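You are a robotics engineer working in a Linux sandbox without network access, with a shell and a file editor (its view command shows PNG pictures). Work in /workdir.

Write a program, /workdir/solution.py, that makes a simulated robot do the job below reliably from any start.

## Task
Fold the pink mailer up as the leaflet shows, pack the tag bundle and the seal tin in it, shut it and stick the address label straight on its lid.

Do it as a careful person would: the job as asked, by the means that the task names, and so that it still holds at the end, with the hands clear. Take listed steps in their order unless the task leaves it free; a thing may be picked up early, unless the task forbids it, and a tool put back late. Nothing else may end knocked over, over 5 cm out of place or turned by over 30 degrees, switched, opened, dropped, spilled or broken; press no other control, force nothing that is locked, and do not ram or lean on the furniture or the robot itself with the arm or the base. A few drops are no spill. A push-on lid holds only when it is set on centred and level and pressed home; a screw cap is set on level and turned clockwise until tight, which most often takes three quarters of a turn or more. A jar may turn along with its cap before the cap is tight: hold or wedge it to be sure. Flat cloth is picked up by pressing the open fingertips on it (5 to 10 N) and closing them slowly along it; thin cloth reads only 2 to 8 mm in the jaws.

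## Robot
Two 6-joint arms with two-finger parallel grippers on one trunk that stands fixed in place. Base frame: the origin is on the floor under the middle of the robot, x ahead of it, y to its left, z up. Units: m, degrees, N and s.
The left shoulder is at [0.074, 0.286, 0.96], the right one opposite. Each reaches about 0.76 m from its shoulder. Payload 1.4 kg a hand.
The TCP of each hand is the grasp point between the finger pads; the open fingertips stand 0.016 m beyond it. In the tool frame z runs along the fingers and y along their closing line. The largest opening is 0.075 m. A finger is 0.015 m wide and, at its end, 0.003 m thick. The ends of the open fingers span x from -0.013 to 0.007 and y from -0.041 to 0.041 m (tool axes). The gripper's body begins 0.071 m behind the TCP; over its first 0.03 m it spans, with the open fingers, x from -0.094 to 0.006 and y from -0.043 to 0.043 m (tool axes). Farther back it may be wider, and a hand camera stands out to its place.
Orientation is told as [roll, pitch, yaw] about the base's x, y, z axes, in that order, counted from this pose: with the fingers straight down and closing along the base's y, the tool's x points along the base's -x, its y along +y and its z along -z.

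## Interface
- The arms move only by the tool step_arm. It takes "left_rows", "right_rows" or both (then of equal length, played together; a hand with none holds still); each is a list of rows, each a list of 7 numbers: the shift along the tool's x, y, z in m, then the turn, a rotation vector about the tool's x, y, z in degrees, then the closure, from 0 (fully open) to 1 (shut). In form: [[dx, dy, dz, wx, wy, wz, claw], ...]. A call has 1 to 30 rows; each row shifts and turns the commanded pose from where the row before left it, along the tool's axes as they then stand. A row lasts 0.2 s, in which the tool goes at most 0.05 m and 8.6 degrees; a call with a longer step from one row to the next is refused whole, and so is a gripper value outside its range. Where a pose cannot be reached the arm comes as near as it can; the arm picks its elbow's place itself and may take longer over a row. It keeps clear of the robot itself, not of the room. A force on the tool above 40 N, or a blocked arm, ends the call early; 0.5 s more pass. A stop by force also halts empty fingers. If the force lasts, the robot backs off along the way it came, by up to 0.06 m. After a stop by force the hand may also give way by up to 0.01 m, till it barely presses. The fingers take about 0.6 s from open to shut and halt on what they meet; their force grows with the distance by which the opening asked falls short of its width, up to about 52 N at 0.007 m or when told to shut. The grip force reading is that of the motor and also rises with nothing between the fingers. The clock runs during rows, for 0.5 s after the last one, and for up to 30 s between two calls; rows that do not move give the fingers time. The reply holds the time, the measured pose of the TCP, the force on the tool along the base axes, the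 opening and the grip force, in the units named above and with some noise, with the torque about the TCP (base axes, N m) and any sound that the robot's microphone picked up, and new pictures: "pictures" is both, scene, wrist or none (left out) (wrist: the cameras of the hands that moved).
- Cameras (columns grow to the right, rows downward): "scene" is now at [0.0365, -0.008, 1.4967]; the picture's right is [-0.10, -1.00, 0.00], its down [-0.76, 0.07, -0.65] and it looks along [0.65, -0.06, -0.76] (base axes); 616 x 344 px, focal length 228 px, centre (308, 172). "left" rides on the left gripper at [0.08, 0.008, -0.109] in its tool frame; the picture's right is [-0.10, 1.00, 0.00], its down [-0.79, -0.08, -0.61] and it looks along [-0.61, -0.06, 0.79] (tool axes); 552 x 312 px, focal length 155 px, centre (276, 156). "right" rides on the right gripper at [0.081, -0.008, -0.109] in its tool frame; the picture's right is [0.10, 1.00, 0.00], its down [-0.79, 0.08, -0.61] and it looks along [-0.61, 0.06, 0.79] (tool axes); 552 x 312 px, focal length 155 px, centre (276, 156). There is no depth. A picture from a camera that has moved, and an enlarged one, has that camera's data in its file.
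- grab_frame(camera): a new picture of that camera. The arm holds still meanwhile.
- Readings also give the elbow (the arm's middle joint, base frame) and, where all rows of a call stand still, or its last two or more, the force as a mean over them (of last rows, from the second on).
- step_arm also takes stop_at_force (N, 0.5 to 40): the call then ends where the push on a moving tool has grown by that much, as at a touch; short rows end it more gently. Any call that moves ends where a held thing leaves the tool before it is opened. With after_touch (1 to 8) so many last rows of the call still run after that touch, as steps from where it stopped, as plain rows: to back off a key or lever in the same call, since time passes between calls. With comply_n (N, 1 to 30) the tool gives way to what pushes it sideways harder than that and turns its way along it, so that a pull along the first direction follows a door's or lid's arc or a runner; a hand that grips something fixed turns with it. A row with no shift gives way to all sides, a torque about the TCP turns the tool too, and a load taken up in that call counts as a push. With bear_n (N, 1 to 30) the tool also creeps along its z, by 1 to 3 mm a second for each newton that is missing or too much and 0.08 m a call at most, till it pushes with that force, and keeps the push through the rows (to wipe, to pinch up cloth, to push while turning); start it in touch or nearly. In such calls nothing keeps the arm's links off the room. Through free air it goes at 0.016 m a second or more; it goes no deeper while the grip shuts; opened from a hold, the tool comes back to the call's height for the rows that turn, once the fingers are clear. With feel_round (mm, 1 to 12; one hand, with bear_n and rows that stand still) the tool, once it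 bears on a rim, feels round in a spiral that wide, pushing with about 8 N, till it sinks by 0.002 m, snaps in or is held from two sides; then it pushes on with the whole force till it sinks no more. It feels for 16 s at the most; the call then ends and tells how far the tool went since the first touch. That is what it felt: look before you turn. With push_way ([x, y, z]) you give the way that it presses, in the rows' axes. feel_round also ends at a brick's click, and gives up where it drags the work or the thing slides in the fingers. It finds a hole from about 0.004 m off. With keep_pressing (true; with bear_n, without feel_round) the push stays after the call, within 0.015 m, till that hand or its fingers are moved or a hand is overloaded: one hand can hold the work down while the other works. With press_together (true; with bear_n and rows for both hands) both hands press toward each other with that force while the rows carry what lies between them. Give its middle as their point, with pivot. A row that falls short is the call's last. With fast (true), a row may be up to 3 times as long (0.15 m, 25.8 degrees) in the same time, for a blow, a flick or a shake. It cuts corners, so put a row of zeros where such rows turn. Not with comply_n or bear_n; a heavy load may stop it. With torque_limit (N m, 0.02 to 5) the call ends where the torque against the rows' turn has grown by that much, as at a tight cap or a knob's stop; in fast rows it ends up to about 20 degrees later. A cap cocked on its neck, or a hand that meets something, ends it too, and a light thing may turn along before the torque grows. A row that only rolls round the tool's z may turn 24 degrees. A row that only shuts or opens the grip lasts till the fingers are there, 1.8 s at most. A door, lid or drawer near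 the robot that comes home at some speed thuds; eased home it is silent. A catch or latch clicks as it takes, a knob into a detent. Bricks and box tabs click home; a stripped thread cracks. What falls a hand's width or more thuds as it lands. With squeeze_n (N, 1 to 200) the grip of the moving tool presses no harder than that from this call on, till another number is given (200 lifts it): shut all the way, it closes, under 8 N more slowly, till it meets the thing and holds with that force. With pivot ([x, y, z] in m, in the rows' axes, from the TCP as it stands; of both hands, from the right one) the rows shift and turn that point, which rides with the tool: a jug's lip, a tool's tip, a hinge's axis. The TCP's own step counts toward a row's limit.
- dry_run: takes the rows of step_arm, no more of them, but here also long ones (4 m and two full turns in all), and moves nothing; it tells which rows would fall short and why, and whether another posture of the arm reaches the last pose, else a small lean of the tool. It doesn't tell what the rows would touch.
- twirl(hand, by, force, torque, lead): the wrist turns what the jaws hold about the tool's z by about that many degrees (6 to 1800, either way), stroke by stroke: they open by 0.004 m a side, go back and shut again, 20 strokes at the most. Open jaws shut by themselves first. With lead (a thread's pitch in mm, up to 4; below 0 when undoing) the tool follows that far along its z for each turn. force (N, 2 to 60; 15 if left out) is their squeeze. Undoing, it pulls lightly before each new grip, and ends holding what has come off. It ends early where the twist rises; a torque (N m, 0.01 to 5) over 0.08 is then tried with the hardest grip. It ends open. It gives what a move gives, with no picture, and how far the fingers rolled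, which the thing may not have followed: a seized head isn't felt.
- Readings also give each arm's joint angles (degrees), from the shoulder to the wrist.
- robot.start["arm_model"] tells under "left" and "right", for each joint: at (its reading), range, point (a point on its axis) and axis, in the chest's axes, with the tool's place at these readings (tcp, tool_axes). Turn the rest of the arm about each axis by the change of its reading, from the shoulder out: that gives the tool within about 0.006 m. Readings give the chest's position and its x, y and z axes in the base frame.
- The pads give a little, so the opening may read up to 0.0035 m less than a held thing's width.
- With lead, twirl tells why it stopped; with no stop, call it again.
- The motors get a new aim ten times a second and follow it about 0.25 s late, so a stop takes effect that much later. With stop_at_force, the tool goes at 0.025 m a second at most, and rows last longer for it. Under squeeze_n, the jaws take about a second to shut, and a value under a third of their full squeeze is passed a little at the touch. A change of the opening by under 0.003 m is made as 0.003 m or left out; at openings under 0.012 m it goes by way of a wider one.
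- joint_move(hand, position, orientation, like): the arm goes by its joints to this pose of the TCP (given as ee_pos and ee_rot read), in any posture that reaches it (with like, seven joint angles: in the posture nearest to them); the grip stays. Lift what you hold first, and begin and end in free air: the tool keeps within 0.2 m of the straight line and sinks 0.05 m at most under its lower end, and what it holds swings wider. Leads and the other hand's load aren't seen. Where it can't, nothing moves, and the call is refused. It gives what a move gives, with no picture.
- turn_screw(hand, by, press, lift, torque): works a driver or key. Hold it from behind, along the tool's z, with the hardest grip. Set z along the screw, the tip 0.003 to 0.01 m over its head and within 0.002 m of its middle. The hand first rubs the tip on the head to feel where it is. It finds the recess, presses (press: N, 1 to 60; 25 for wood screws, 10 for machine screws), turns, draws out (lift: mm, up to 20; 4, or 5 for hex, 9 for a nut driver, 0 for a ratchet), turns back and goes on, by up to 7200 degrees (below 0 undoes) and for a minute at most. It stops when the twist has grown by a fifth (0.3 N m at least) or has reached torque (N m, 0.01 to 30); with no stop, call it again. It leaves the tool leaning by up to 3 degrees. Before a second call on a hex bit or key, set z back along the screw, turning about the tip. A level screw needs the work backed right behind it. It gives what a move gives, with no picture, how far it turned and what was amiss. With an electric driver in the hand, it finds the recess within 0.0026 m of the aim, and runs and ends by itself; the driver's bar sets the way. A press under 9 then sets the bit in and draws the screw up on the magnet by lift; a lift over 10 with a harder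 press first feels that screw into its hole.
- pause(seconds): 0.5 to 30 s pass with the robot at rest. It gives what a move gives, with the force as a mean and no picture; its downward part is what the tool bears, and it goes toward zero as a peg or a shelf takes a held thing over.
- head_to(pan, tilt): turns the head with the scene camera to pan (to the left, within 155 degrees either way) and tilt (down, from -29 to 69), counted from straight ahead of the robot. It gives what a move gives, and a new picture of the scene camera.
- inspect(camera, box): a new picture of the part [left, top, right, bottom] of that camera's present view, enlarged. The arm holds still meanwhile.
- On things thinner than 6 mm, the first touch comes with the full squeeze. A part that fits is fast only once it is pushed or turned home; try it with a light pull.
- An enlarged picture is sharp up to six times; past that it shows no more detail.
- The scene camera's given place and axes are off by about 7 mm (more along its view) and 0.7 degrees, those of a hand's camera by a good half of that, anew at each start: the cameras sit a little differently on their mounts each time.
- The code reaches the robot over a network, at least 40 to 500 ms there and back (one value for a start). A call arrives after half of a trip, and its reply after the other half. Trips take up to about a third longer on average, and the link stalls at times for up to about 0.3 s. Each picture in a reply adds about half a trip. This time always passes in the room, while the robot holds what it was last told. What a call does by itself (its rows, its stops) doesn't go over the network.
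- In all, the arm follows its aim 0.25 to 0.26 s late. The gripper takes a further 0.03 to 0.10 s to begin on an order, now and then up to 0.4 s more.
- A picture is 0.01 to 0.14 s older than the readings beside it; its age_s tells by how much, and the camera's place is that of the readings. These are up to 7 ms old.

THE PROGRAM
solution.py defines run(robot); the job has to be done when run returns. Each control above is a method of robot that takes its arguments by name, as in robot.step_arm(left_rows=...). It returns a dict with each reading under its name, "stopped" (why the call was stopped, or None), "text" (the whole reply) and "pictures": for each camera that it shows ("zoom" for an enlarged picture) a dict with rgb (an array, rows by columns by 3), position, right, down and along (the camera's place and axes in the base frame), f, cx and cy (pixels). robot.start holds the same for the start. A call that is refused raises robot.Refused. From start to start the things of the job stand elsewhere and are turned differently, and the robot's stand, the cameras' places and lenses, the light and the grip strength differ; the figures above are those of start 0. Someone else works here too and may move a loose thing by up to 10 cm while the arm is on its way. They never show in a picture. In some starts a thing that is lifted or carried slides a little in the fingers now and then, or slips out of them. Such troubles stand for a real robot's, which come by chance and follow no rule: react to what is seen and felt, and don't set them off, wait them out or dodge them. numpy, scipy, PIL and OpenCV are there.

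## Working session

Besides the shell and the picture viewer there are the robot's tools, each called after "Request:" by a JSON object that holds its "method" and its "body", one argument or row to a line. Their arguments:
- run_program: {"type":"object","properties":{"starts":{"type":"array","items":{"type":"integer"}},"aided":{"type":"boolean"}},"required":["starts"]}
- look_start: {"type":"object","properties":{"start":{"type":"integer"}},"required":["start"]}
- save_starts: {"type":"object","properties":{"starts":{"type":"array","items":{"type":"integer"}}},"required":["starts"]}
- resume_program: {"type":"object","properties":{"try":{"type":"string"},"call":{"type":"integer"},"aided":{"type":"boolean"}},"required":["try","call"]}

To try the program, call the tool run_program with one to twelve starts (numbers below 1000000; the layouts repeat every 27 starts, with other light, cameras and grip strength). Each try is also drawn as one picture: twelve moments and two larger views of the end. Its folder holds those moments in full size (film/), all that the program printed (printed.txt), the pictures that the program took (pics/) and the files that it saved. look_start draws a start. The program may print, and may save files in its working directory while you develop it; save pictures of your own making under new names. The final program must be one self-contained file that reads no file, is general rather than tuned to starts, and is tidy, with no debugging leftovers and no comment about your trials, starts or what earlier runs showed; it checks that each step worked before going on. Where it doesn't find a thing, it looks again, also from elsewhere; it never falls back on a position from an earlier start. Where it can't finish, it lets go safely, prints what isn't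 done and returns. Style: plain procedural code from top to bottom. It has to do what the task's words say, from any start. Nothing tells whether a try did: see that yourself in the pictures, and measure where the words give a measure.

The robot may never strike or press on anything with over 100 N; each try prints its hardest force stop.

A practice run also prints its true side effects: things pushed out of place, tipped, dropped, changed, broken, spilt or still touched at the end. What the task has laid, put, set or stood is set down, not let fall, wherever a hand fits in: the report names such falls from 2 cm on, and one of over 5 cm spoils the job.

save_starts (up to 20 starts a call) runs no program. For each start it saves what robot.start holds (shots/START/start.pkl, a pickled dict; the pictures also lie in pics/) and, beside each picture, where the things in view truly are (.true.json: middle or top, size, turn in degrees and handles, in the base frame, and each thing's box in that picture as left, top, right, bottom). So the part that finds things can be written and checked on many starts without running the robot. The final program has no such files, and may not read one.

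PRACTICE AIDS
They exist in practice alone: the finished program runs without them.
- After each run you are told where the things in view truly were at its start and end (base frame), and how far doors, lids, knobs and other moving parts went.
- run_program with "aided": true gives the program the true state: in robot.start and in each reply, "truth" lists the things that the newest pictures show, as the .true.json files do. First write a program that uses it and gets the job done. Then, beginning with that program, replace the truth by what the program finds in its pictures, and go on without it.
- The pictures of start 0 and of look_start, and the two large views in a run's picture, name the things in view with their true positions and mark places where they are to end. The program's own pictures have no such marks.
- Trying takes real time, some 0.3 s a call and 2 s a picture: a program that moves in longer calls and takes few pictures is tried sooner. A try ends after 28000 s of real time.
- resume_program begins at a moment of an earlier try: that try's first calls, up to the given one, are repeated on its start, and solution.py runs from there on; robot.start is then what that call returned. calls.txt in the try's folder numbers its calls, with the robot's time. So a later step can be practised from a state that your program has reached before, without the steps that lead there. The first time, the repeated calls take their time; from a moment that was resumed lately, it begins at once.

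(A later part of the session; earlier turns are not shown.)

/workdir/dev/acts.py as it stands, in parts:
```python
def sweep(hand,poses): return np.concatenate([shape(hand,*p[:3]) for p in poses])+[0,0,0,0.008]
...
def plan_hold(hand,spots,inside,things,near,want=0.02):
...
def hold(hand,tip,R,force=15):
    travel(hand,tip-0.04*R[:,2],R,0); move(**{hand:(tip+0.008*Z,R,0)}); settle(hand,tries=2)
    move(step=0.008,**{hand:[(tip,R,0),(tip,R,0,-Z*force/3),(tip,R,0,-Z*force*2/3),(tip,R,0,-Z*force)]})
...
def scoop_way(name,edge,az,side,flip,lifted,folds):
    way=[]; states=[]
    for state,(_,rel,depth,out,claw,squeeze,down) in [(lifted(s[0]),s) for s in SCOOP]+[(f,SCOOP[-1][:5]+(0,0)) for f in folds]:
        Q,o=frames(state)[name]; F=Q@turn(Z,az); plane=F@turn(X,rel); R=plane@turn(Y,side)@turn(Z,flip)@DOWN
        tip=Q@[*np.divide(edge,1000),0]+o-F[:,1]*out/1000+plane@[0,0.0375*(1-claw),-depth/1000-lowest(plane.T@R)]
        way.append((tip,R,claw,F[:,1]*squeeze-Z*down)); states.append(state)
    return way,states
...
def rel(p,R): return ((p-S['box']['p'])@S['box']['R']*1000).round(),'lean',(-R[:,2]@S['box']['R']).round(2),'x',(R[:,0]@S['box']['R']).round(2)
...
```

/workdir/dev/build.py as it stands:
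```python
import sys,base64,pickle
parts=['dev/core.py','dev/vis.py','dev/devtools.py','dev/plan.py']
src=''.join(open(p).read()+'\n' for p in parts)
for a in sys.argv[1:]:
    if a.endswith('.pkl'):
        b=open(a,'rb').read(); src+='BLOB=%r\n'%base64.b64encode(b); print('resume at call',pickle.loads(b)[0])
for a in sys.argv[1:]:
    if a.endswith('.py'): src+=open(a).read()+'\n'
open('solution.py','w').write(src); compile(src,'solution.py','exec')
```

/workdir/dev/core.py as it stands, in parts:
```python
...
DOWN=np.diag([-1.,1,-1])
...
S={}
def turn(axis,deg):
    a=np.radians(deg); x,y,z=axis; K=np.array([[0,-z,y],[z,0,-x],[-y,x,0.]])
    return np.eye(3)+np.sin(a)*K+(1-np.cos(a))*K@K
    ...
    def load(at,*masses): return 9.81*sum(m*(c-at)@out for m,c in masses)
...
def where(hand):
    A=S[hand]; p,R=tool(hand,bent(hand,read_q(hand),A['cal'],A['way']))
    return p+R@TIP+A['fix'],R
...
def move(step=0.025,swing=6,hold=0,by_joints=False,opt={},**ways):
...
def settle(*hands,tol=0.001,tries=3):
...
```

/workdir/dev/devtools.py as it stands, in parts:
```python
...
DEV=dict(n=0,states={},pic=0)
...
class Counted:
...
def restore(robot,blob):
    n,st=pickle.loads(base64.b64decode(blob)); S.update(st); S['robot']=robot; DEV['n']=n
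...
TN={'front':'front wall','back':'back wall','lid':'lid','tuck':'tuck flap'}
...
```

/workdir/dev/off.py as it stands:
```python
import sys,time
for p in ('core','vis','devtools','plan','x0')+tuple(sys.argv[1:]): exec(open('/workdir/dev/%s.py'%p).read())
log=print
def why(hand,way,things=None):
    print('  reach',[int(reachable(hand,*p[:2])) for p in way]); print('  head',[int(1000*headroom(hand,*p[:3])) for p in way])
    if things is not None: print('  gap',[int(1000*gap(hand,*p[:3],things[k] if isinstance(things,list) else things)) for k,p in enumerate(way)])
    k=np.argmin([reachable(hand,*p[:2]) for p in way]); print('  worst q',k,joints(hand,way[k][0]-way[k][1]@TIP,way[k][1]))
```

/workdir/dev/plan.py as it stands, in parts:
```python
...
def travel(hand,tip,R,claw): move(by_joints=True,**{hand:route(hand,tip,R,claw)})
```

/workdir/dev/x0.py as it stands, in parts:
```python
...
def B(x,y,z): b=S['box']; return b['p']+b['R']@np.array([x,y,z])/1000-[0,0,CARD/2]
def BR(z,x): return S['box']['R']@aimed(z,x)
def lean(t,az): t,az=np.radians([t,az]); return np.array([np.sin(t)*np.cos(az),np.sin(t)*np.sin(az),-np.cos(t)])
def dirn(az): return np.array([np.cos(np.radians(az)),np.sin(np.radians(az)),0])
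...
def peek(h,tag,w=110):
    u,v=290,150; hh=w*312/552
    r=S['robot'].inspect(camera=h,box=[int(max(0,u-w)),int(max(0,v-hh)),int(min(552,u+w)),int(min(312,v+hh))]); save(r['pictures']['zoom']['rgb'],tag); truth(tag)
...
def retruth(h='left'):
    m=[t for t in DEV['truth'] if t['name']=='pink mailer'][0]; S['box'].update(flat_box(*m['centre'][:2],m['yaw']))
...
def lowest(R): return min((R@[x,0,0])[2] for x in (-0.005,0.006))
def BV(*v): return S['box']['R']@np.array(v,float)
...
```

```bash
cd /workdir; cat > dev/e18.py <<'E'
def trial(h,name,edge,az,L,t0,N,P,zs,fast=False):
    box=S['box']; F=box['R']@turn(Z,az); E=B(*edge,0)
    def W(z,t,inw=0,P=0,N=0):
        plane=F@turn(X,t); R=plane@turn(Z,FLIP)@DOWN; sh=L-np.sqrt(max(0,L*L-z*z))
        return (E+Z*z/1000+F[:,1]*(inw+min(sh,0.3*L))/1000+plane[:,1]*0.0375,R,0,F[:,1]*P-Z*N)
    travel(h,*W(30,t0,-5)[:3]); move(**{h:W(8,t0,-5)}); settle(h,tries=2)
    move(step=0.004,hold=1,**{h:[W(0,t0,-5),W(0,t0,-5,0,2),W(0,t0,-5,0,4)]}); e0=(where(h)[0]-W(0,t0)[0])@F*1000
    move(step=0.004,hold=1,**{h:[W(0,t0,-2,P/2,4),W(0,t0,0,P,4),W(0,t0,0,P,(4+N)/2),W(0,t0,0,P,N)]}); e=(where(h)[0]-W(0,t0)[0])@F*1000
    move(step=1,swing=30,hold=1,**{h:[W(z,t0,0,P) for z in zs]+[W(zs[-1]+10,t0,0,0)]})
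    move(**{h:[W(zs[-1]+15,t0,-25)]})
    S['robot'].inspect(camera=h,box=[150,80,430,238]); T={t['name'].replace('pink mailer ',''):t for t in DEV['truth']}
    ang={k:round(T[n]['now'],1) for k,n in TN.items() if n in T and abs(T[n]['now'])>0.25}
    log('RES',name,'t0',t0,'N',N,'P',P,zs,'| %.1f z %.1f in %.1f z %.1f'%(e0[1],e0[2],e[1],e[2]),ang)
    if ang: move(step=0.012,**{h:[W(70,6,15),W(0,6,15,0,5),W(30,6,15)]})
    peek(h,'p',270); retruth()
def run(robot):
    global FLIP
    robot=Counted(robot); restore(robot,BLOB); FLIP=0
    R=BR(lean(25,20),dirn(-160)); hold('left',B(-40,15,1.5)-Z*lowest(R),R); move(left=(None,None,0,-15*Z-2*S['box']['R'][:,1]))
    for t0,N,P in ((4,2,3.5),(4,3,5),(2,1.5,3)):
        for zs in ([8,16,24,32],[15,30],[35],[35,55]):
            trial('right','front',(40,-113.3),0,57,t0,N,P,zs)
E
python3 dev/build.py dev/x0.py dev/acts.py dev/e18.py runs/027_start0/mark_a.pkl
cat > /tmp/t.py <<'E'
exec(open('/workdir/dev/off.py').read()); exec(open('/workdir/dev/acts.py').read())
S.update(pickle.load(open('/workdir/runs/027_start0/mark_a.pkl','rb'))[1])
way,_=scoop_way('front',(40,-113.3),0,0,0,lambda u:dict(S['box'],front=30*u),[])
print(*rel(*plan_hold('left',[np.array((x,y)) for x in (-60,-40,-20,0,20) for y in (0,20,40)],on_floor,sweep('right',way[:9]+[(way[0][0]+0.05*Z+BV(0,0.03,0),way[0][1],0)]),(40,0))[1]))
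R=BR(lean(25,20),dirn(-160)); why('left',[(B(-40,15,1.5),R,0)],sweep('right',way[:9]))
E
python3 /tmp/t.py
```

```text
resume at call 25
[-20.  20.   3.] lean [-0.19  0.46  0.87] x [ 0.33 -0.8   0.5 ]
  reach [45]
  head [49]
  gap [-6]
  worst q 0 (array([-24.7836,  26.4545,  37.531 ,   1.1436,  -2.6229,   5.6379]), np.float64(-0.40306951578682826))
```

```bash
cd /workdir; ls; ls dev runs | head -100; wc -l dev/*.py; cat dev/core.py
```

```text
dev
pics
runs
shots
solution.py
start0
dev:
acts.py
build.py
cal1.py
cal2.py
cal3.py
core.py
devtools.py
e1.py
e10.py
e11.py
e12.py
e13.py
e14.py
e15.py
e16.py
e17.py
e18.py
e2.py
e3.py
e4.py
e5.py
e6.py
e7.py
e8.py
e9.py
lib0.py
mont.py
off.py
plan.py
topdown.py
v.sh
vis.py
vis0.py
x0.py

runs:
002_start1
004_start0
005_start0
006_start0
007_start0
007_start11
007_start25
008_start0
009_start0
010_start0
011_start0
012_start0
013_start0
014_start0
015_start0
016_start0
017_start0
018_start0
019_start0
020_start0
021_start0
022_start0
023_start0
024_start0
025_start0
026_start0
027_start0
028_start0
  145 dev/acts.py
    9 dev/build.py
   14 dev/cal1.py
   27 dev/cal2.py
   18 dev/cal3.py
  118 dev/core.py
   34 dev/devtools.py
   21 dev/e1.py
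   11 dev/e10.py
   27 dev/e11.py
   25 dev/e12.py
   20 dev/e13.py
   22 dev/e14.py
   17 dev/e15.py
    8 dev/e16.py
   14 dev/e17.py
   22 dev/e18.py
   27 dev/e2.py
   15 dev/e3.py
   17 dev/e4.py
   22 dev/e5.py
   18 dev/e6.py
   17 dev/e7.py
   19 dev/e8.py
   26 dev/e9.py
   88 dev/lib0.py
   15 dev/mont.py
    7 dev/off.py
   63 dev/plan.py
   14 dev/topdown.py
  108 dev/vis.py
  112 dev/vis0.py
   47 dev/x0.py
 1167 total
import numpy as np, cv2
from scipy.ndimage import map_coordinates
from scipy.spatial.transform import Rotation as Rot
HANDS=('left','right')
SIDE={'left':1,'right':-1}
DOWN=np.diag([-1.,1,-1])
AHEAD=np.array([[0.,0,1],[0,1,0],[-1,0,0]])
TIP=np.array([0,0,0.016])
LOW=np.array([-140,-85,-86,-87,-87,-117.]); HIGH=np.array([140,115,83,87,87,117.])
BAND=np.array([0.22,0.6,0.42,0.28,0.42,0.42])
STIFF=np.radians([80,80,80,10,10,10.])
X,Y,Z=np.eye(3)
S={}
def turn(axis,deg):
    a=np.radians(deg); x,y,z=axis; K=np.array([[0,-z,y],[z,0,-x],[-y,x,0.]])
    return np.eye(3)+np.sin(a)*K+(1-np.cos(a))*K@K
def rv(v): return Rot.from_rotvec(np.radians(v)).as_matrix()
def rvec(R): return Rot.from_matrix(R).as_rotvec(degrees=True)
def unit(v): return np.asarray(v,float)/np.linalg.norm(v)
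def chain(hand,q):
    a,f,ph=np.radians(np.cumsum(q[1:4])); H=turn(Z,q[0]); o=np.array([0.06,0.3*SIDE[hand],0.96])
    elbow=np.array([0.02+0.264*np.sin(a),0,0.264*np.cos(a)])
    wrist=elbow+[0.245*np.cos(f)+0.06*np.sin(f),0,0.06*np.cos(f)-0.245*np.sin(f)]
    centre=wrist+[0.074*np.cos(ph),0,-0.074*np.sin(ph)]
    R=H@turn(Y,np.degrees(ph))@turn(Z,q[4])@turn(X,q[5])@AHEAD
    return o+H@elbow,o+H@wrist,o+H@centre,R
def tool(hand,q):
    *_,centre,R=chain(hand,q)
    return centre+R@[0.0441,0,0.1663],R
def joints(hand,p,R):
    d=p-R@[0.0441,0,0.1663]-[0.06,0.3*SIDE[hand],0.96]
    head=np.arctan2(d[...,1],d[...,0]); c,s=np.cos(head)[...,None],np.sin(head)[...,None]
    out,across=c*R[...,0,:]+s*R[...,1,:],c*R[...,1,:]-s*R[...,0,:]
    ph=(np.arctan2(-R[...,2,2],out[...,2])+1.6)%(2*np.pi)-1.6
    yaw=np.arcsin(np.clip(across[...,2],-1,1)); roll=np.arctan2(across[...,0],across[...,1])
    r=np.hypot(d[...,0],d[...,1])-0.02-0.074*np.cos(ph); z=d[...,2]+0.074*np.sin(ph); fore=np.hypot(0.245,0.06)
    c=(r*r+z*z-0.264**2-fore**2)/(2*0.264*fore); bend=np.arccos(np.clip(c,-1,1))
    a=np.arctan2(r,z)-np.arctan2(fore*np.sin(bend),0.264+fore*np.cos(bend)); b=bend-np.arctan2(0.245,0.06)
    return np.degrees(np.stack([head,a,b,ph-a-b,yaw,roll],-1)),c
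def reachable(hand,p,R):
    q,c=joints(hand,p-R@TIP,R)
    return np.minimum(np.minimum(q-LOW,HIGH-q).min(-1),(0.96-c)*100)
def reading(r,hand):
    return np.array(r[hand+'_ee_pos']),Rot.from_euler('xyz',r[hand+'_ee_rot'],degrees=True).as_matrix()@DOWN
def sag(hand,q):
    elbow,wrist,centre,R=chain(hand,q); out=turn(Z,q[0])[:,0]; body=centre+0.065*R[:,2]
    def load(at,*masses): return 9.81*sum(m*(c-at)@out for m,c in masses)
    return load(elbow,(1.0,(elbow+wrist)/2),(0.8,centre),(0.7,body)),load(wrist,(0.8,centre),(0.7,body)),-6.9*(body-centre)@np.cross(Z,R[:,2]*0+turn(Z,q[0])@turn(Y,q[1:4].sum())@Z)
CAL0=np.r_[np.zeros(12),0.15,0.4,0.,-0.2]
CAL_SD=np.r_[0.8,1.5,1.5,2,2,2.5,[0.003]*3,[0.35]*3,0.15,0.3,0.4,0.06]
def bent(hand,q,cal,way):
    t=sag(hand,q)
    return q+cal[:6]+[cal[15]*way[0],0,cal[12]*t[0],cal[13]*t[1],cal[14]*t[2],0]
def begin(robot):
    S.update(robot=robot,r=robot.start)
    for h in HANDS:
        p,R=reading(robot.start,h); q=joints(h,p,R)[0]
        S[h]=dict(cmd=(p,R),claw=0.,q=q,way=np.zeros(6),bias=np.zeros(6),cal=CAL0.copy(),fix=np.zeros(3),load=np.zeros(3),goal=(p+R@TIP,R))
def read_q(hand): return joints(hand,*reading(S['r'],hand))[0]
def where(hand):
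    A=S[hand]; p,R=tool(hand,bent(hand,read_q(hand),A['cal'],A['way']))
    return p+R@TIP+A['fix'],R
def wanted(hand,p,R):
    A=S[hand]; qt,c=joints(hand,p-R@TIP-A['fix'],R); q=qt
    for _ in range(2): q=q+qt-bent(hand,q,A['cal'],A['way'])
    return q
def rows_to(hand,q,claw):
    A=S[hand]
    if A['load'].any():
        J=jacobian(hand,q)[:3]; give=A['load']@J/STIFF; q=q+give*min(1,0.045/np.linalg.norm(J@np.radians(give)))
    A['way']=np.clip(A['way']+(q-A['q'])/0.25,-1,1); A['q']=q; A['claw']=claw
    p,R=tool(hand,np.clip(q+A['bias']+BAND*A['way'],LOW-0.8,HIGH+0.8)); p0,R0=A['cmd']; A['cmd']=(p,R)
    w=rvec(R0.T@R); n=int(max(1,np.ceil(np.linalg.norm(p-p0)/0.049),np.ceil(np.linalg.norm(w)/8.5)))
    return [[*map(float,(R0@rv(w*k/n)).T@(p-p0)/n),*map(float,w/n),float(claw)] for k in range(n)]
def play(rows,hold=0,**options):
    n=max(len(x) for x in rows.values())+hold
    for h in rows: rows[h]=rows[h]+[[0.]*6+[float(S[h]['claw'])]]*(n-len(rows[h]))
    for k in range(0,n,30):
        r=S['r']=S['robot'].step_arm(**{h+'_rows':rows[h][k:k+30] for h in rows},**options)
        if r['stopped'] or 'out of reach' in r['text']: raise RuntimeError('stop %s %s'%(r['stopped'],[l for l in r['text'].split('\n') if 'reach' in l]))
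    return r
def move(step=0.025,swing=6,hold=0,by_joints=False,opt={},**ways):
    ways={h:w if isinstance(w,list) else [w] for h,w in ways.items()}; rows={h:[] for h in ways}
    for k in range(max(len(w) for w in ways.values())):
        legs={}; loads={}
        for h,w in ways.items():
            if k<len(w):
                p0,R0=S[h]['goal']; p,R,claw,*load=w[k]; loads[h]=(S[h]['load'],np.array(load[0] if load else np.zeros(3),float))
                legs[h]=(p0,R0,p0 if p is None else np.array(p,float),R0 if R is None else R,S[h]['claw'] if claw is None else claw)
        n=int(np.ceil(max(max(np.linalg.norm(p-p0)/step,np.linalg.norm(rvec(R0.T@R))/swing,1) for p0,R0,p,R,_ in legs.values())))
        for h,(p0,R0,p,R,claw) in legs.items():
            if reachable(h,p,R)<0: log('  !! unreachable',h,p,joints(h,p-R@TIP,R))
            w=rvec(R0.T@R); q0=S[h]['q']; q1=wanted(h,p,R)
            m=max(n,int(np.abs(q1-q0).max()/swing)) if by_joints else n
            for a in np.arange(1,m+1)/m:
                S[h]['load']=(1-a)*loads[h][0]+a*loads[h][1]
                rows[h]+=rows_to(h,q0+a*(q1-q0) if by_joints else wanted(h,p0+a*(p-p0),R0@rv(a*w)),claw)
            S[h]['goal']=(p,R)
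    return play(rows,hold,**opt)
def settle(*hands,tol=0.001,tries=3):
    for _ in range(tries):
        rows={}
        for h in hands:
            A=S[h]
            if np.linalg.norm(where(h)[0]-A['goal'][0])>tol:
                q=wanted(h,*A['goal']); e=q-read_q(h); old=A['way'].copy()
                A['q']=q-np.where(abs(e)>0.12,e,0)*2
                A['bias']=A['bias']+np.where((abs(e)>0.12)&(e*old<0),0.6*e,e)
                rows[h]=rows_to(h,q,A['claw'])
        if not rows: break
        play(rows)
def aimed(z,x):
    z=unit(z); y=unit(np.cross(z,x)); return np.array([np.cross(y,z),y,z]).T
def jacobian(hand,q):
    p,R=tool(hand,q); J=[]
    for k in range(6):
        p1,R1=tool(hand,q+0.01*np.eye(6)[k]); J.append(np.r_[p1+R1@TIP-p-R@TIP,np.radians(rvec(R1@R.T))]/np.radians(0.01))
    return np.array(J).T
```

```bash
cd /workdir; cat dev/vis.py dev/devtools.py dev/x0.py dev/build.py dev/off.py dev/v.sh
```

```text
TABLE=0.750; CARD=0.0015
def mirrored(half): return half+[(-x,y) for x,y in half[::-1]]
PANELS={}
def add_panel(name,parent,at,axis,poly,free):
    PANELS[name]=dict(parent=parent,at=np.array([*at,0])/1000.,axis=np.array([*axis,0.]),poly=np.c_[np.array(poly,float),np.zeros(len(poly))]/1000.,free=free)
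add_panel('base',None,(0,0),(1,0),[(85.8,-56),(85.8,56),(-85.8,56),(-85.8,-56)],[])
add_panel('front','base',(0,-56),(-1,0),mirrored([(83.5,-56),(83.5,-113.3),(11.2,-113.3),(8.6,-107.2),(4.2,-103.9)]),range(1,8))
add_panel('back','base',(0,56),(1,0),mirrored([(83.5,56),(83.5,113.8)]),[])
add_panel('lid','back',(0,113.8),(1,0),mirrored([(78,113.8),(78,223.4)]),[])
add_panel('tuck','lid',(0,223.4),(1,0),mirrored([(73.3,223.4),(73.3,255),(71.6,263),(66.8,270.6),(60,275.5),(51.5,277.3)]),range(0,11))
for s,k in ((1,'R'),(-1,'L')):
    def sided(poly,t=1): return [(s*x,t*y) for x,y in poly]
    ear=[(83.5,58.5),(135.3,58.5),(135.3,96.3),(110.5,110.7),(83.5,112.2)]
    add_panel('fear'+k,'front',(s*83.5,0),(0,-s),sided(ear,-1),range(4))
    add_panel('bear'+k,'back',(s*83.5,0),(0,-s),sided(ear),range(4))
    add_panel('outer'+k,'base',(s*85.8,0),(0,-s),sided([(85.8,-56.8),(143.8,-56.8),(143.8,56.8),(85.8,56.8)]),[0,2])
    add_panel('top'+k,'outer'+k,(s*143.8,0),(0,-s),sided([(143.8,-54),(148.6,-53.5),(148.6,53.5),(143.8,54)]),[0,2])
    add_panel('inner'+k,'top'+k,(s*148.6,0),(0,-s),sided([(148.6,-53.5),(205.3,-50.7),(205.3,50.7),(148.6,53.5)]),range(3))
    add_panel('wing'+k,'lid',(s*78,0),(0,-s),sided([(78,115),(93,121.3),(102.5,128.5),(113,140.5),(127.4,163),(127.4,202),(78,219.8)]),range(6))
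NAMES=list(PANELS)
def frames(box):
    F={}
    for n,P in PANELS.items():
        if P['parent'] is None: F[n]=(box['R'],box['p']); continue
        R,t=F[P['parent']]; H=turn(P['axis'],box.get(n,0))
        F[n]=(R@H,t+R@(P['at']-H@P['at']))
    return F
def flat_box(x,y,yaw): return dict(p=np.array([x,y,TABLE+CARD/2]),R=turn((0,0,1),yaw))
def camera(pic):
    return dict(p=np.array(pic['position'],float),R=Rot.from_matrix(np.array([pic['right'],pic['down'],pic['along']]).T).as_matrix(),f=pic['f'],c=np.array([pic['cx'],pic['cy']])-0.5,rgb=pic['rgb'])
def project(cam,X):
    d=(X-cam['p'])@cam['R']
    return cam['c']+cam['f']*d[...,:2]/np.maximum(d[...,2:],1e-3)
def ground(cam,uv,z):
    d=np.concatenate([(np.asarray(uv,float)-cam['c'])/cam['f'],np.ones(np.shape(uv)[:-1]+(1,))],-1)@cam['R'].T
    return cam['p']+d*((z-cam['p'][2])/d[...,2:])
def classes(rgb):
    a=cv2.GaussianBlur(rgb.astype('f4'),(0,0),0.7); r,g,b=a[...,0],a[...,1],a[...,2]
    rg=(r-g)/(r+g+20); bg=(b-g)/(b+g+20)
    lit=np.clip((r-45)/20,0,1)
    pink=np.clip((rg-0.04)/0.05,0,1)*np.clip((bg+0.16)/0.14,0,1)*lit
    wood=np.clip((rg-0.04)/0.05,0,1)*np.clip((-0.02-bg)/0.14,0,1)*lit
    return pink,wood
def edge_samples(step):
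    S=[]
    for k,(n,P) in enumerate(PANELS.items()):
        poly=P['poly']; area=np.cross(poly,np.roll(poly,-1,0))[:,2].sum()
        for i in range(len(poly)):
            a,b=poly[i],poly[(i+1)%len(poly)]; L=np.linalg.norm(b-a); m=int(round(L/step)); t=(b-a)/L
            out=np.sign(area)*np.array([t[1],-t[0],0])
            S+=[(k,*(a+(b-a)*(j+0.5)/m),*t,*out) for j in range(m)]
    S=np.array(S); return S[:,0].astype(int),S[:,1:4],S[:,4:7],S[:,7:10]
SAMPLES=edge_samples(0.005)
def placed(box):
    F=frames(box); k,X,T,O=SAMPLES
    R=np.array([F[n][0] for n in NAMES])[k]; t=np.array([F[n][1] for n in NAMES])[k]
    return np.einsum('nij,nj->ni',R,X)+t,R
def silhouette(box,cam,shape):
    m=np.zeros(shape[:2],'u1')
    for n,(R,t) in frames(box).items():
        X=PANELS[n]['poly']@R.T+t
        if ((X-cam['p'])@cam['R'][:,2]).min()>0.01: cv2.fillPoly(m,[np.round(project(cam,X)*16).astype('i4')],1,shift=4)
    return m
def sample(img,uv): return map_coordinates(img,[uv[...,1],uv[...,0]],order=1,cval=0.0)
def match_outline(box,cam,reach):
    if 'pink' not in cam: cam['pink'],cam['wood']=classes(cam['rgb'])
    X,R=placed(box); k,_,T,O=SAMPLES; N=R[:,:,2]
    lift=N*np.sign(np.sum(N*(cam['p']-X),1))[:,None]*CARD/2; X=X+lift
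    uv=project(cam,X); t=project(cam,X+1e-3*np.einsum('nij,nj->ni',R,T))-uv; o=project(cam,X+1e-3*np.einsum('nij,nj->ni',R,O))-uv
    n=np.c_[t[:,1],-t[:,0]]; n/=np.linalg.norm(n,axis=1,keepdims=True)+1e-9; n*=np.sign(np.sum(n*o,1))[:,None]
    H,W=cam['pink'].shape; sil=silhouette(box,cam,(H,W)).astype('f4')
    depth=(X-cam['p'])@cam['R'][:,2]
    ok=(depth>0.03)&(uv[:,0]>3)&(uv[:,0]<W-4)&(uv[:,1]>3)&(uv[:,1]<H-4)&(sample(sil,uv+2.5*n)<0.1)&(sample(sil,uv+5*n)<0.1)&(sample(sil,uv-2.5*n)>0.9)
    i=np.flatnonzero(ok); s=np.arange(-reach-4,reach+4.1,0.5)
    P=uv[i,None]+s[None,:,None]*n[i,None]; pk=sample(cam['pink'],P); wd=sample(cam['wood'],P)
    cp=np.cumsum(pk,1); cw=np.cumsum(wd,1); j=np.arange(8,len(s)-8)
    score=(cp[:,j]-cp[:,j-7])/7*(cw[:,j+7]-cw[:,j])/7
    b=np.argmax(score*(1-0.3*(s[j]/reach)**2),1); q=score[np.arange(len(i)),b]; b=j[b]
    win=b[:,None]+np.arange(-5,6); rows=np.arange(len(i))[:,None]
    frac=pk[rows,win]/(pk[rows,win]+wd[rows,win]+1e-3)
    off=s[b]-2.75+0.5*frac.sum(1)
    good=q>0.4; i=i[good]
    return dict(i=i,uv=uv[i]+off[good,None]*n[i],n=n[i],lift=lift[i],tried=int(ok.sum()))
def fit(make,x,sigma,reaches,prior=None):
    x=np.array(x,float); sigma=np.array(sigma,float); x0=x.copy() if prior is None else prior
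    for reach in reaches:
        box,cams=make(x); M=[match_outline(box,c,reach) for c in cams]
        def resid(x):
            box,cams=make(x); X=placed(box)[0]
            return np.concatenate([np.sum((project(c,X[m['i']]+m['lift'])-m['uv'])*m['n'],1) for c,m in zip(cams,M)])
        r=resid(x); J=np.array([(resid(x+np.eye(len(x))[k]*sigma[k]*0.01)-r)/0.01 for k in range(len(x))]).T
        d=np.zeros(len(x))
        for scale in (max(reach/2,1),max(reach/4,0.8),max(reach/8,0.6)):
            w=1/(1+((r+J@d)/scale)**2)**2/ max(scale,1.5)**2
            A=J.T@(J*w[:,None])+np.eye(len(x)); d=-np.linalg.solve(A,J.T@(w*r)+(x-x0)/sigma)
        x=x+d*sigma
    e=r+J@d
    return x,dict(n=int((abs(e)<1.2).sum()),tried=sum(m['tried'] for m in M),rms=float(np.median(abs(e))) if len(e) else 9,sd=np.sqrt(np.diag(np.linalg.inv(A)))*sigma,M=M)
def moved(cam,x,about):
    Q=rv(x[3:6]); return dict(cam,R=Q@cam['R'],p=about+Q@(cam['p']-about)+x[:3])
def draw(box,cam,M=None,k=2):
    im=cv2.resize(np.ascontiguousarray(cam['rgb']),None,fx=k,fy=k,interpolation=cv2.INTER_CUBIC)
    for n,(R,t) in frames(box).items():
        X=PANELS[n]['poly']@R.T+t
        if ((X-cam['p'])@cam['R'][:,2]).min()>0.01: cv2.polylines(im,[np.round(((project(cam,X)+0.5)*k-0.5)*16).astype('i4')],True,(0,255,0),1,cv2.LINE_AA,4)
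    if M:
        for u in M['uv']: cv2.circle(im,tuple(np.round((u+0.5)*k-0.5).astype(int)),1,(0,0,255),-1)
    return im
import pickle,base64,copy,time,os
from PIL import Image
np.set_printoptions(precision=4,suppress=True,linewidth=170)
DEV=dict(n=0,states={},pic=0)
def log(*a):
    with open('log.txt','a') as f: print('[%d]'%DEV['n'],*a,file=f)
class Counted:
    def __init__(s,robot): s._r=robot; s.start=robot.start; s.Refused=robot.Refused
    def __getattr__(s,name):
        def call(**kw):
            r=getattr(s._r,name)(**kw); DEV['n']+=1
            if isinstance(r,dict):
                if 'truth' in r and r.get('pictures'): DEV['truth']=r['truth']
                if r.get('sound') or r.get('heard') or any(w in r['text'] for w in ('click','thud','crack','sound','heard')): log('  SOUND',[l for l in r['text'].split('\n') if any(w in l for w in ('click','thud','crack','sound','heard'))])
            return r
        return call
def mark(tag):
    st={k:v for k,v in S.items() if k not in('robot','r')}; st['r']={k:v for k,v in S['r'].items() if k not in ('pictures','truth')}
    with open('mark_%s.pkl'%tag,'wb') as f: pickle.dump((DEV['n'],st),f)
    log('MARK',tag,DEV['n'])
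def restore(robot,blob):
    n,st=pickle.loads(base64.b64decode(blob)); S.update(st); S['robot']=robot; DEV['n']=n
def show(h,tag=''):
    p,R=where(h); g=S[h]['goal']; r=S['r']; b=S.get('box',dict(R=np.eye(3),p=np.zeros(3)))
    log(tag,h,'tip',((p-b['p'])@b['R']*1000).round(1),'err',((p-g[0])@b['R']*1000).round(1),'F',(np.array(r[h+'_ft_force'])@b['R']).round(1),'gap',r[h+'_finger_gap'],'q',read_q(h).round())
TN={'front':'front wall','back':'back wall','lid':'lid','tuck':'tuck flap'}
for k,w in (('L','left'),('R','right')): TN.update({'fear'+k:w+' front ear','bear'+k:w+' back ear','outer'+k:w+' outer wall','top'+k:w+' wall top','inner'+k:w+' inner wall','wing'+k:w+' lid wing'})
def truth(tag=''):
    T={t['name'].replace('pink mailer ',''):t for t in DEV.get('truth',[])}; s=''
    if 'pink mailer' in T: m=T['pink mailer']; s+='%s %d t%s | '%(' '.join('%d'%round(1000*v) for v in m['centre']),m['yaw'],m['tilt'])
    log('   T',tag,s+' '.join('%s %.0f'%(k,T[n]['now']) for k,n in TN.items() if n in T and abs(T[n]['now'])>0.5))
    return T
def save(im,tag):
    DEV['pic']+=1; Image.fromarray(np.ascontiguousarray(im)).save('v%03d_%02d_%s.jpg'%(DEV['n'],DEV['pic'],tag),quality=88)
CALS={'left':[-0.0683, 0.5226, -1.417, 0.4635, 0.0662, 2.3595, 0.0003, 0.0004, -0.0006, 0.2715, 0.5747, 0.0307, 0.1602, 0.5395, 0.8909, -0.2518],
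'right':[1.1784, -0.6413, 0.0474, -2.4869, -2.6436, 2.2348, -0.0029, -0.0006, -0.0078, 0.0862, 0.1709, 0.0624, 0.3335, -0.0056, 0.6651, -0.1357]}
def B(x,y,z): b=S['box']; return b['p']+b['R']@np.array([x,y,z])/1000-[0,0,CARD/2]
def BR(z,x): return S['box']['R']@aimed(z,x)
def lean(t,az): t,az=np.radians([t,az]); return np.array([np.sin(t)*np.cos(az),np.sin(t)*np.sin(az),-np.cos(t)])
def dirn(az): return np.array([np.cos(np.radians(az)),np.sin(np.radians(az)),0])
def zoom_at(X,w,tag,cam='scene'):
    c=S['scene']; u,v=project(c,X); h=w*344/616
    r=S['robot'].inspect(camera=cam,box=[int(u-w),int(v-h),int(u+w),int(v+h)]); save(r['pictures']['zoom']['rgb'],tag); truth(tag)
def peek(h,tag,w=110):
    u,v=290,150; hh=w*312/552
    r=S['robot'].inspect(camera=h,box=[int(max(0,u-w)),int(max(0,v-hh)),int(min(552,u+w)),int(min(312,v+hh))]); save(r['pictures']['zoom']['rgb'],tag); truth(tag)
def setup(robot):
    begin(robot)
    for h in HANDS: S[h]['cal']=np.array(CALS[h]); S[h]['goal']=where(h)
    S['box']=flat_box(0.428,0.124,-103)
    r=robot.head_to(pan=12,tilt=58); S['scene']=camera(r['pictures']['scene'])
def retruth(h='left'):
    m=[t for t in DEV['truth'] if t['name']=='pink mailer'][0]; S['box'].update(flat_box(*m['centre'][:2],m['yaw']))
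def PP(name,pt,**ang):
    R,t=frames(dict(S['box'],**ang))[name]; return R@(np.array(pt,float)/1000)+t
def tipoff(R,n,claw):
    V=np.array([[x,y,0] for x in (-0.005,0.006) for y in ((-0.003,0.003) if claw==1 else (0,))])@R.T
    return V[np.argmax(V@n)]@n*n
def press(h,p,R,F=6,claw=1):
    move(**{h:[(p+[0,0,0.012],R,claw)]}); settle(h,tries=1); move(**{h:[(p,R,claw),(p,R,claw,[0,0,-F/2]),(p,R,claw,[0,0,-F])]},step=0.006)
def up(h,z=0.1,claw=None):
    p=S[h]['goal'][0]; move(**{h:[(p,None,claw),(p*[1,1,0]+[0,0,TABLE+z],None,claw)]})
def over(h,p,R,claw,z=0.12):
    move(**{h:[(p*[1,1,0]+[0,0,TABLE+z],R,claw)]},by_joints=True)
def lowest(R): return min((R@[x,0,0])[2] for x in (-0.005,0.006))
def BV(*v): return S['box']['R']@np.array(v,float)
LOOKS=[]
def look(tag='',w=95,z=60):
    c=S['scene']; u,v=project(c,B(0,10,z)); h=w*344/616
    r=S['robot'].inspect(camera='scene',box=[int(u-w),int(v-h),int(u+w),int(v+h)]); pic=r['pictures']['zoom']; save(pic['rgb'],tag); T=truth(tag); b=S['box']
    if 'pink mailer' in T and T['pink mailer']['centre'][2]<0.7525: b.update(flat_box(*T['pink mailer']['centre'][:2],T['pink mailer']['yaw']))
    for k,n in TN.items():
        if n in T: b[k]=T[n]['now']
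    pickle.dump(dict(pic=pic,box=dict(b),truth=DEV['truth'],r={k:v for k,v in r.items() if k not in('pictures','truth')}),open('look%03d_%s.pkl'%(DEV['n'],tag),'wb'))
    return T
def room0():
    from scipy.ndimage import distance_transform_edt
    m=np.ones((200,280),'u1'); px=lambda P:np.array([((y+0.7)/0.005,x/0.005) for x,y in P],'i4')
    cv2.fillPoly(m,[px([(0.71,0.25),(0.6,0.62),(1,0.7),(1,-0.7),(0.8,-0.7),(0.78,0.2)])],0); cv2.fillPoly(m,[px([(0.418,-0.127),(0.58,-0.18),(0.48,-0.483),(0.32,-0.43)])],0)
    S['free']=distance_transform_edt(m)*0.005; S['edge']=np.array([1,0,0,0.26])
    S['room']=np.r_[thick(np.array([(0.476+x,-0.223+y,0.8) for x in (-0.035,0.035) for y in (-0.035,0.035)]),0.045),thick(np.array([(0.73+0.3*(0.25-y)+0.3*(z-0.75),y,z) for y in np.arange(0.25,0.6,0.04) for z in (0.77,0.82,0.87,0.92,0.97)]),0.02)]
import sys,base64,pickle
parts=['dev/core.py','dev/vis.py','dev/devtools.py','dev/plan.py']
src=''.join(open(p).read()+'\n' for p in parts)
for a in sys.argv[1:]:
    if a.endswith('.pkl'):
        b=open(a,'rb').read(); src+='BLOB=%r\n'%base64.b64encode(b); print('resume at call',pickle.loads(b)[0])
for a in sys.argv[1:]:
    if a.endswith('.py'): src+=open(a).read()+'\n'
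open('solution.py','w').write(src); compile(src,'solution.py','exec')
import sys,time
for p in ('core','vis','devtools','plan','x0')+tuple(sys.argv[1:]): exec(open('/workdir/dev/%s.py'%p).read())
log=print
def why(hand,way,things=None):
    print('  reach',[int(reachable(hand,*p[:2])) for p in way]); print('  head',[int(1000*headroom(hand,*p[:3])) for p in way])
    if things is not None: print('  gap',[int(1000*gap(hand,*p[:3],things[k] if isinstance(things,list) else things)) for k,p in enumerate(way)])
    k=np.argmin([reachable(hand,*p[:2]) for p in way]); print('  worst q',k,joints(hand,way[k][0]-way[k][1]@TIP,way[k][1]))
#!/bin/bash
# usage: v.sh [cols scale pattern]
d=${D:-$(ls -dt /workdir/runs/*/ | head -1)}; echo $d; [ -z "$Q" ] && cat $d/log.txt | cut -c1-${C:-230}; tail -5 $d/printed.txt
python3 /workdir/dev/mont.py ${1:-3} ${2:-0.8} $(ls $d/v*${3}*.jpg)
```

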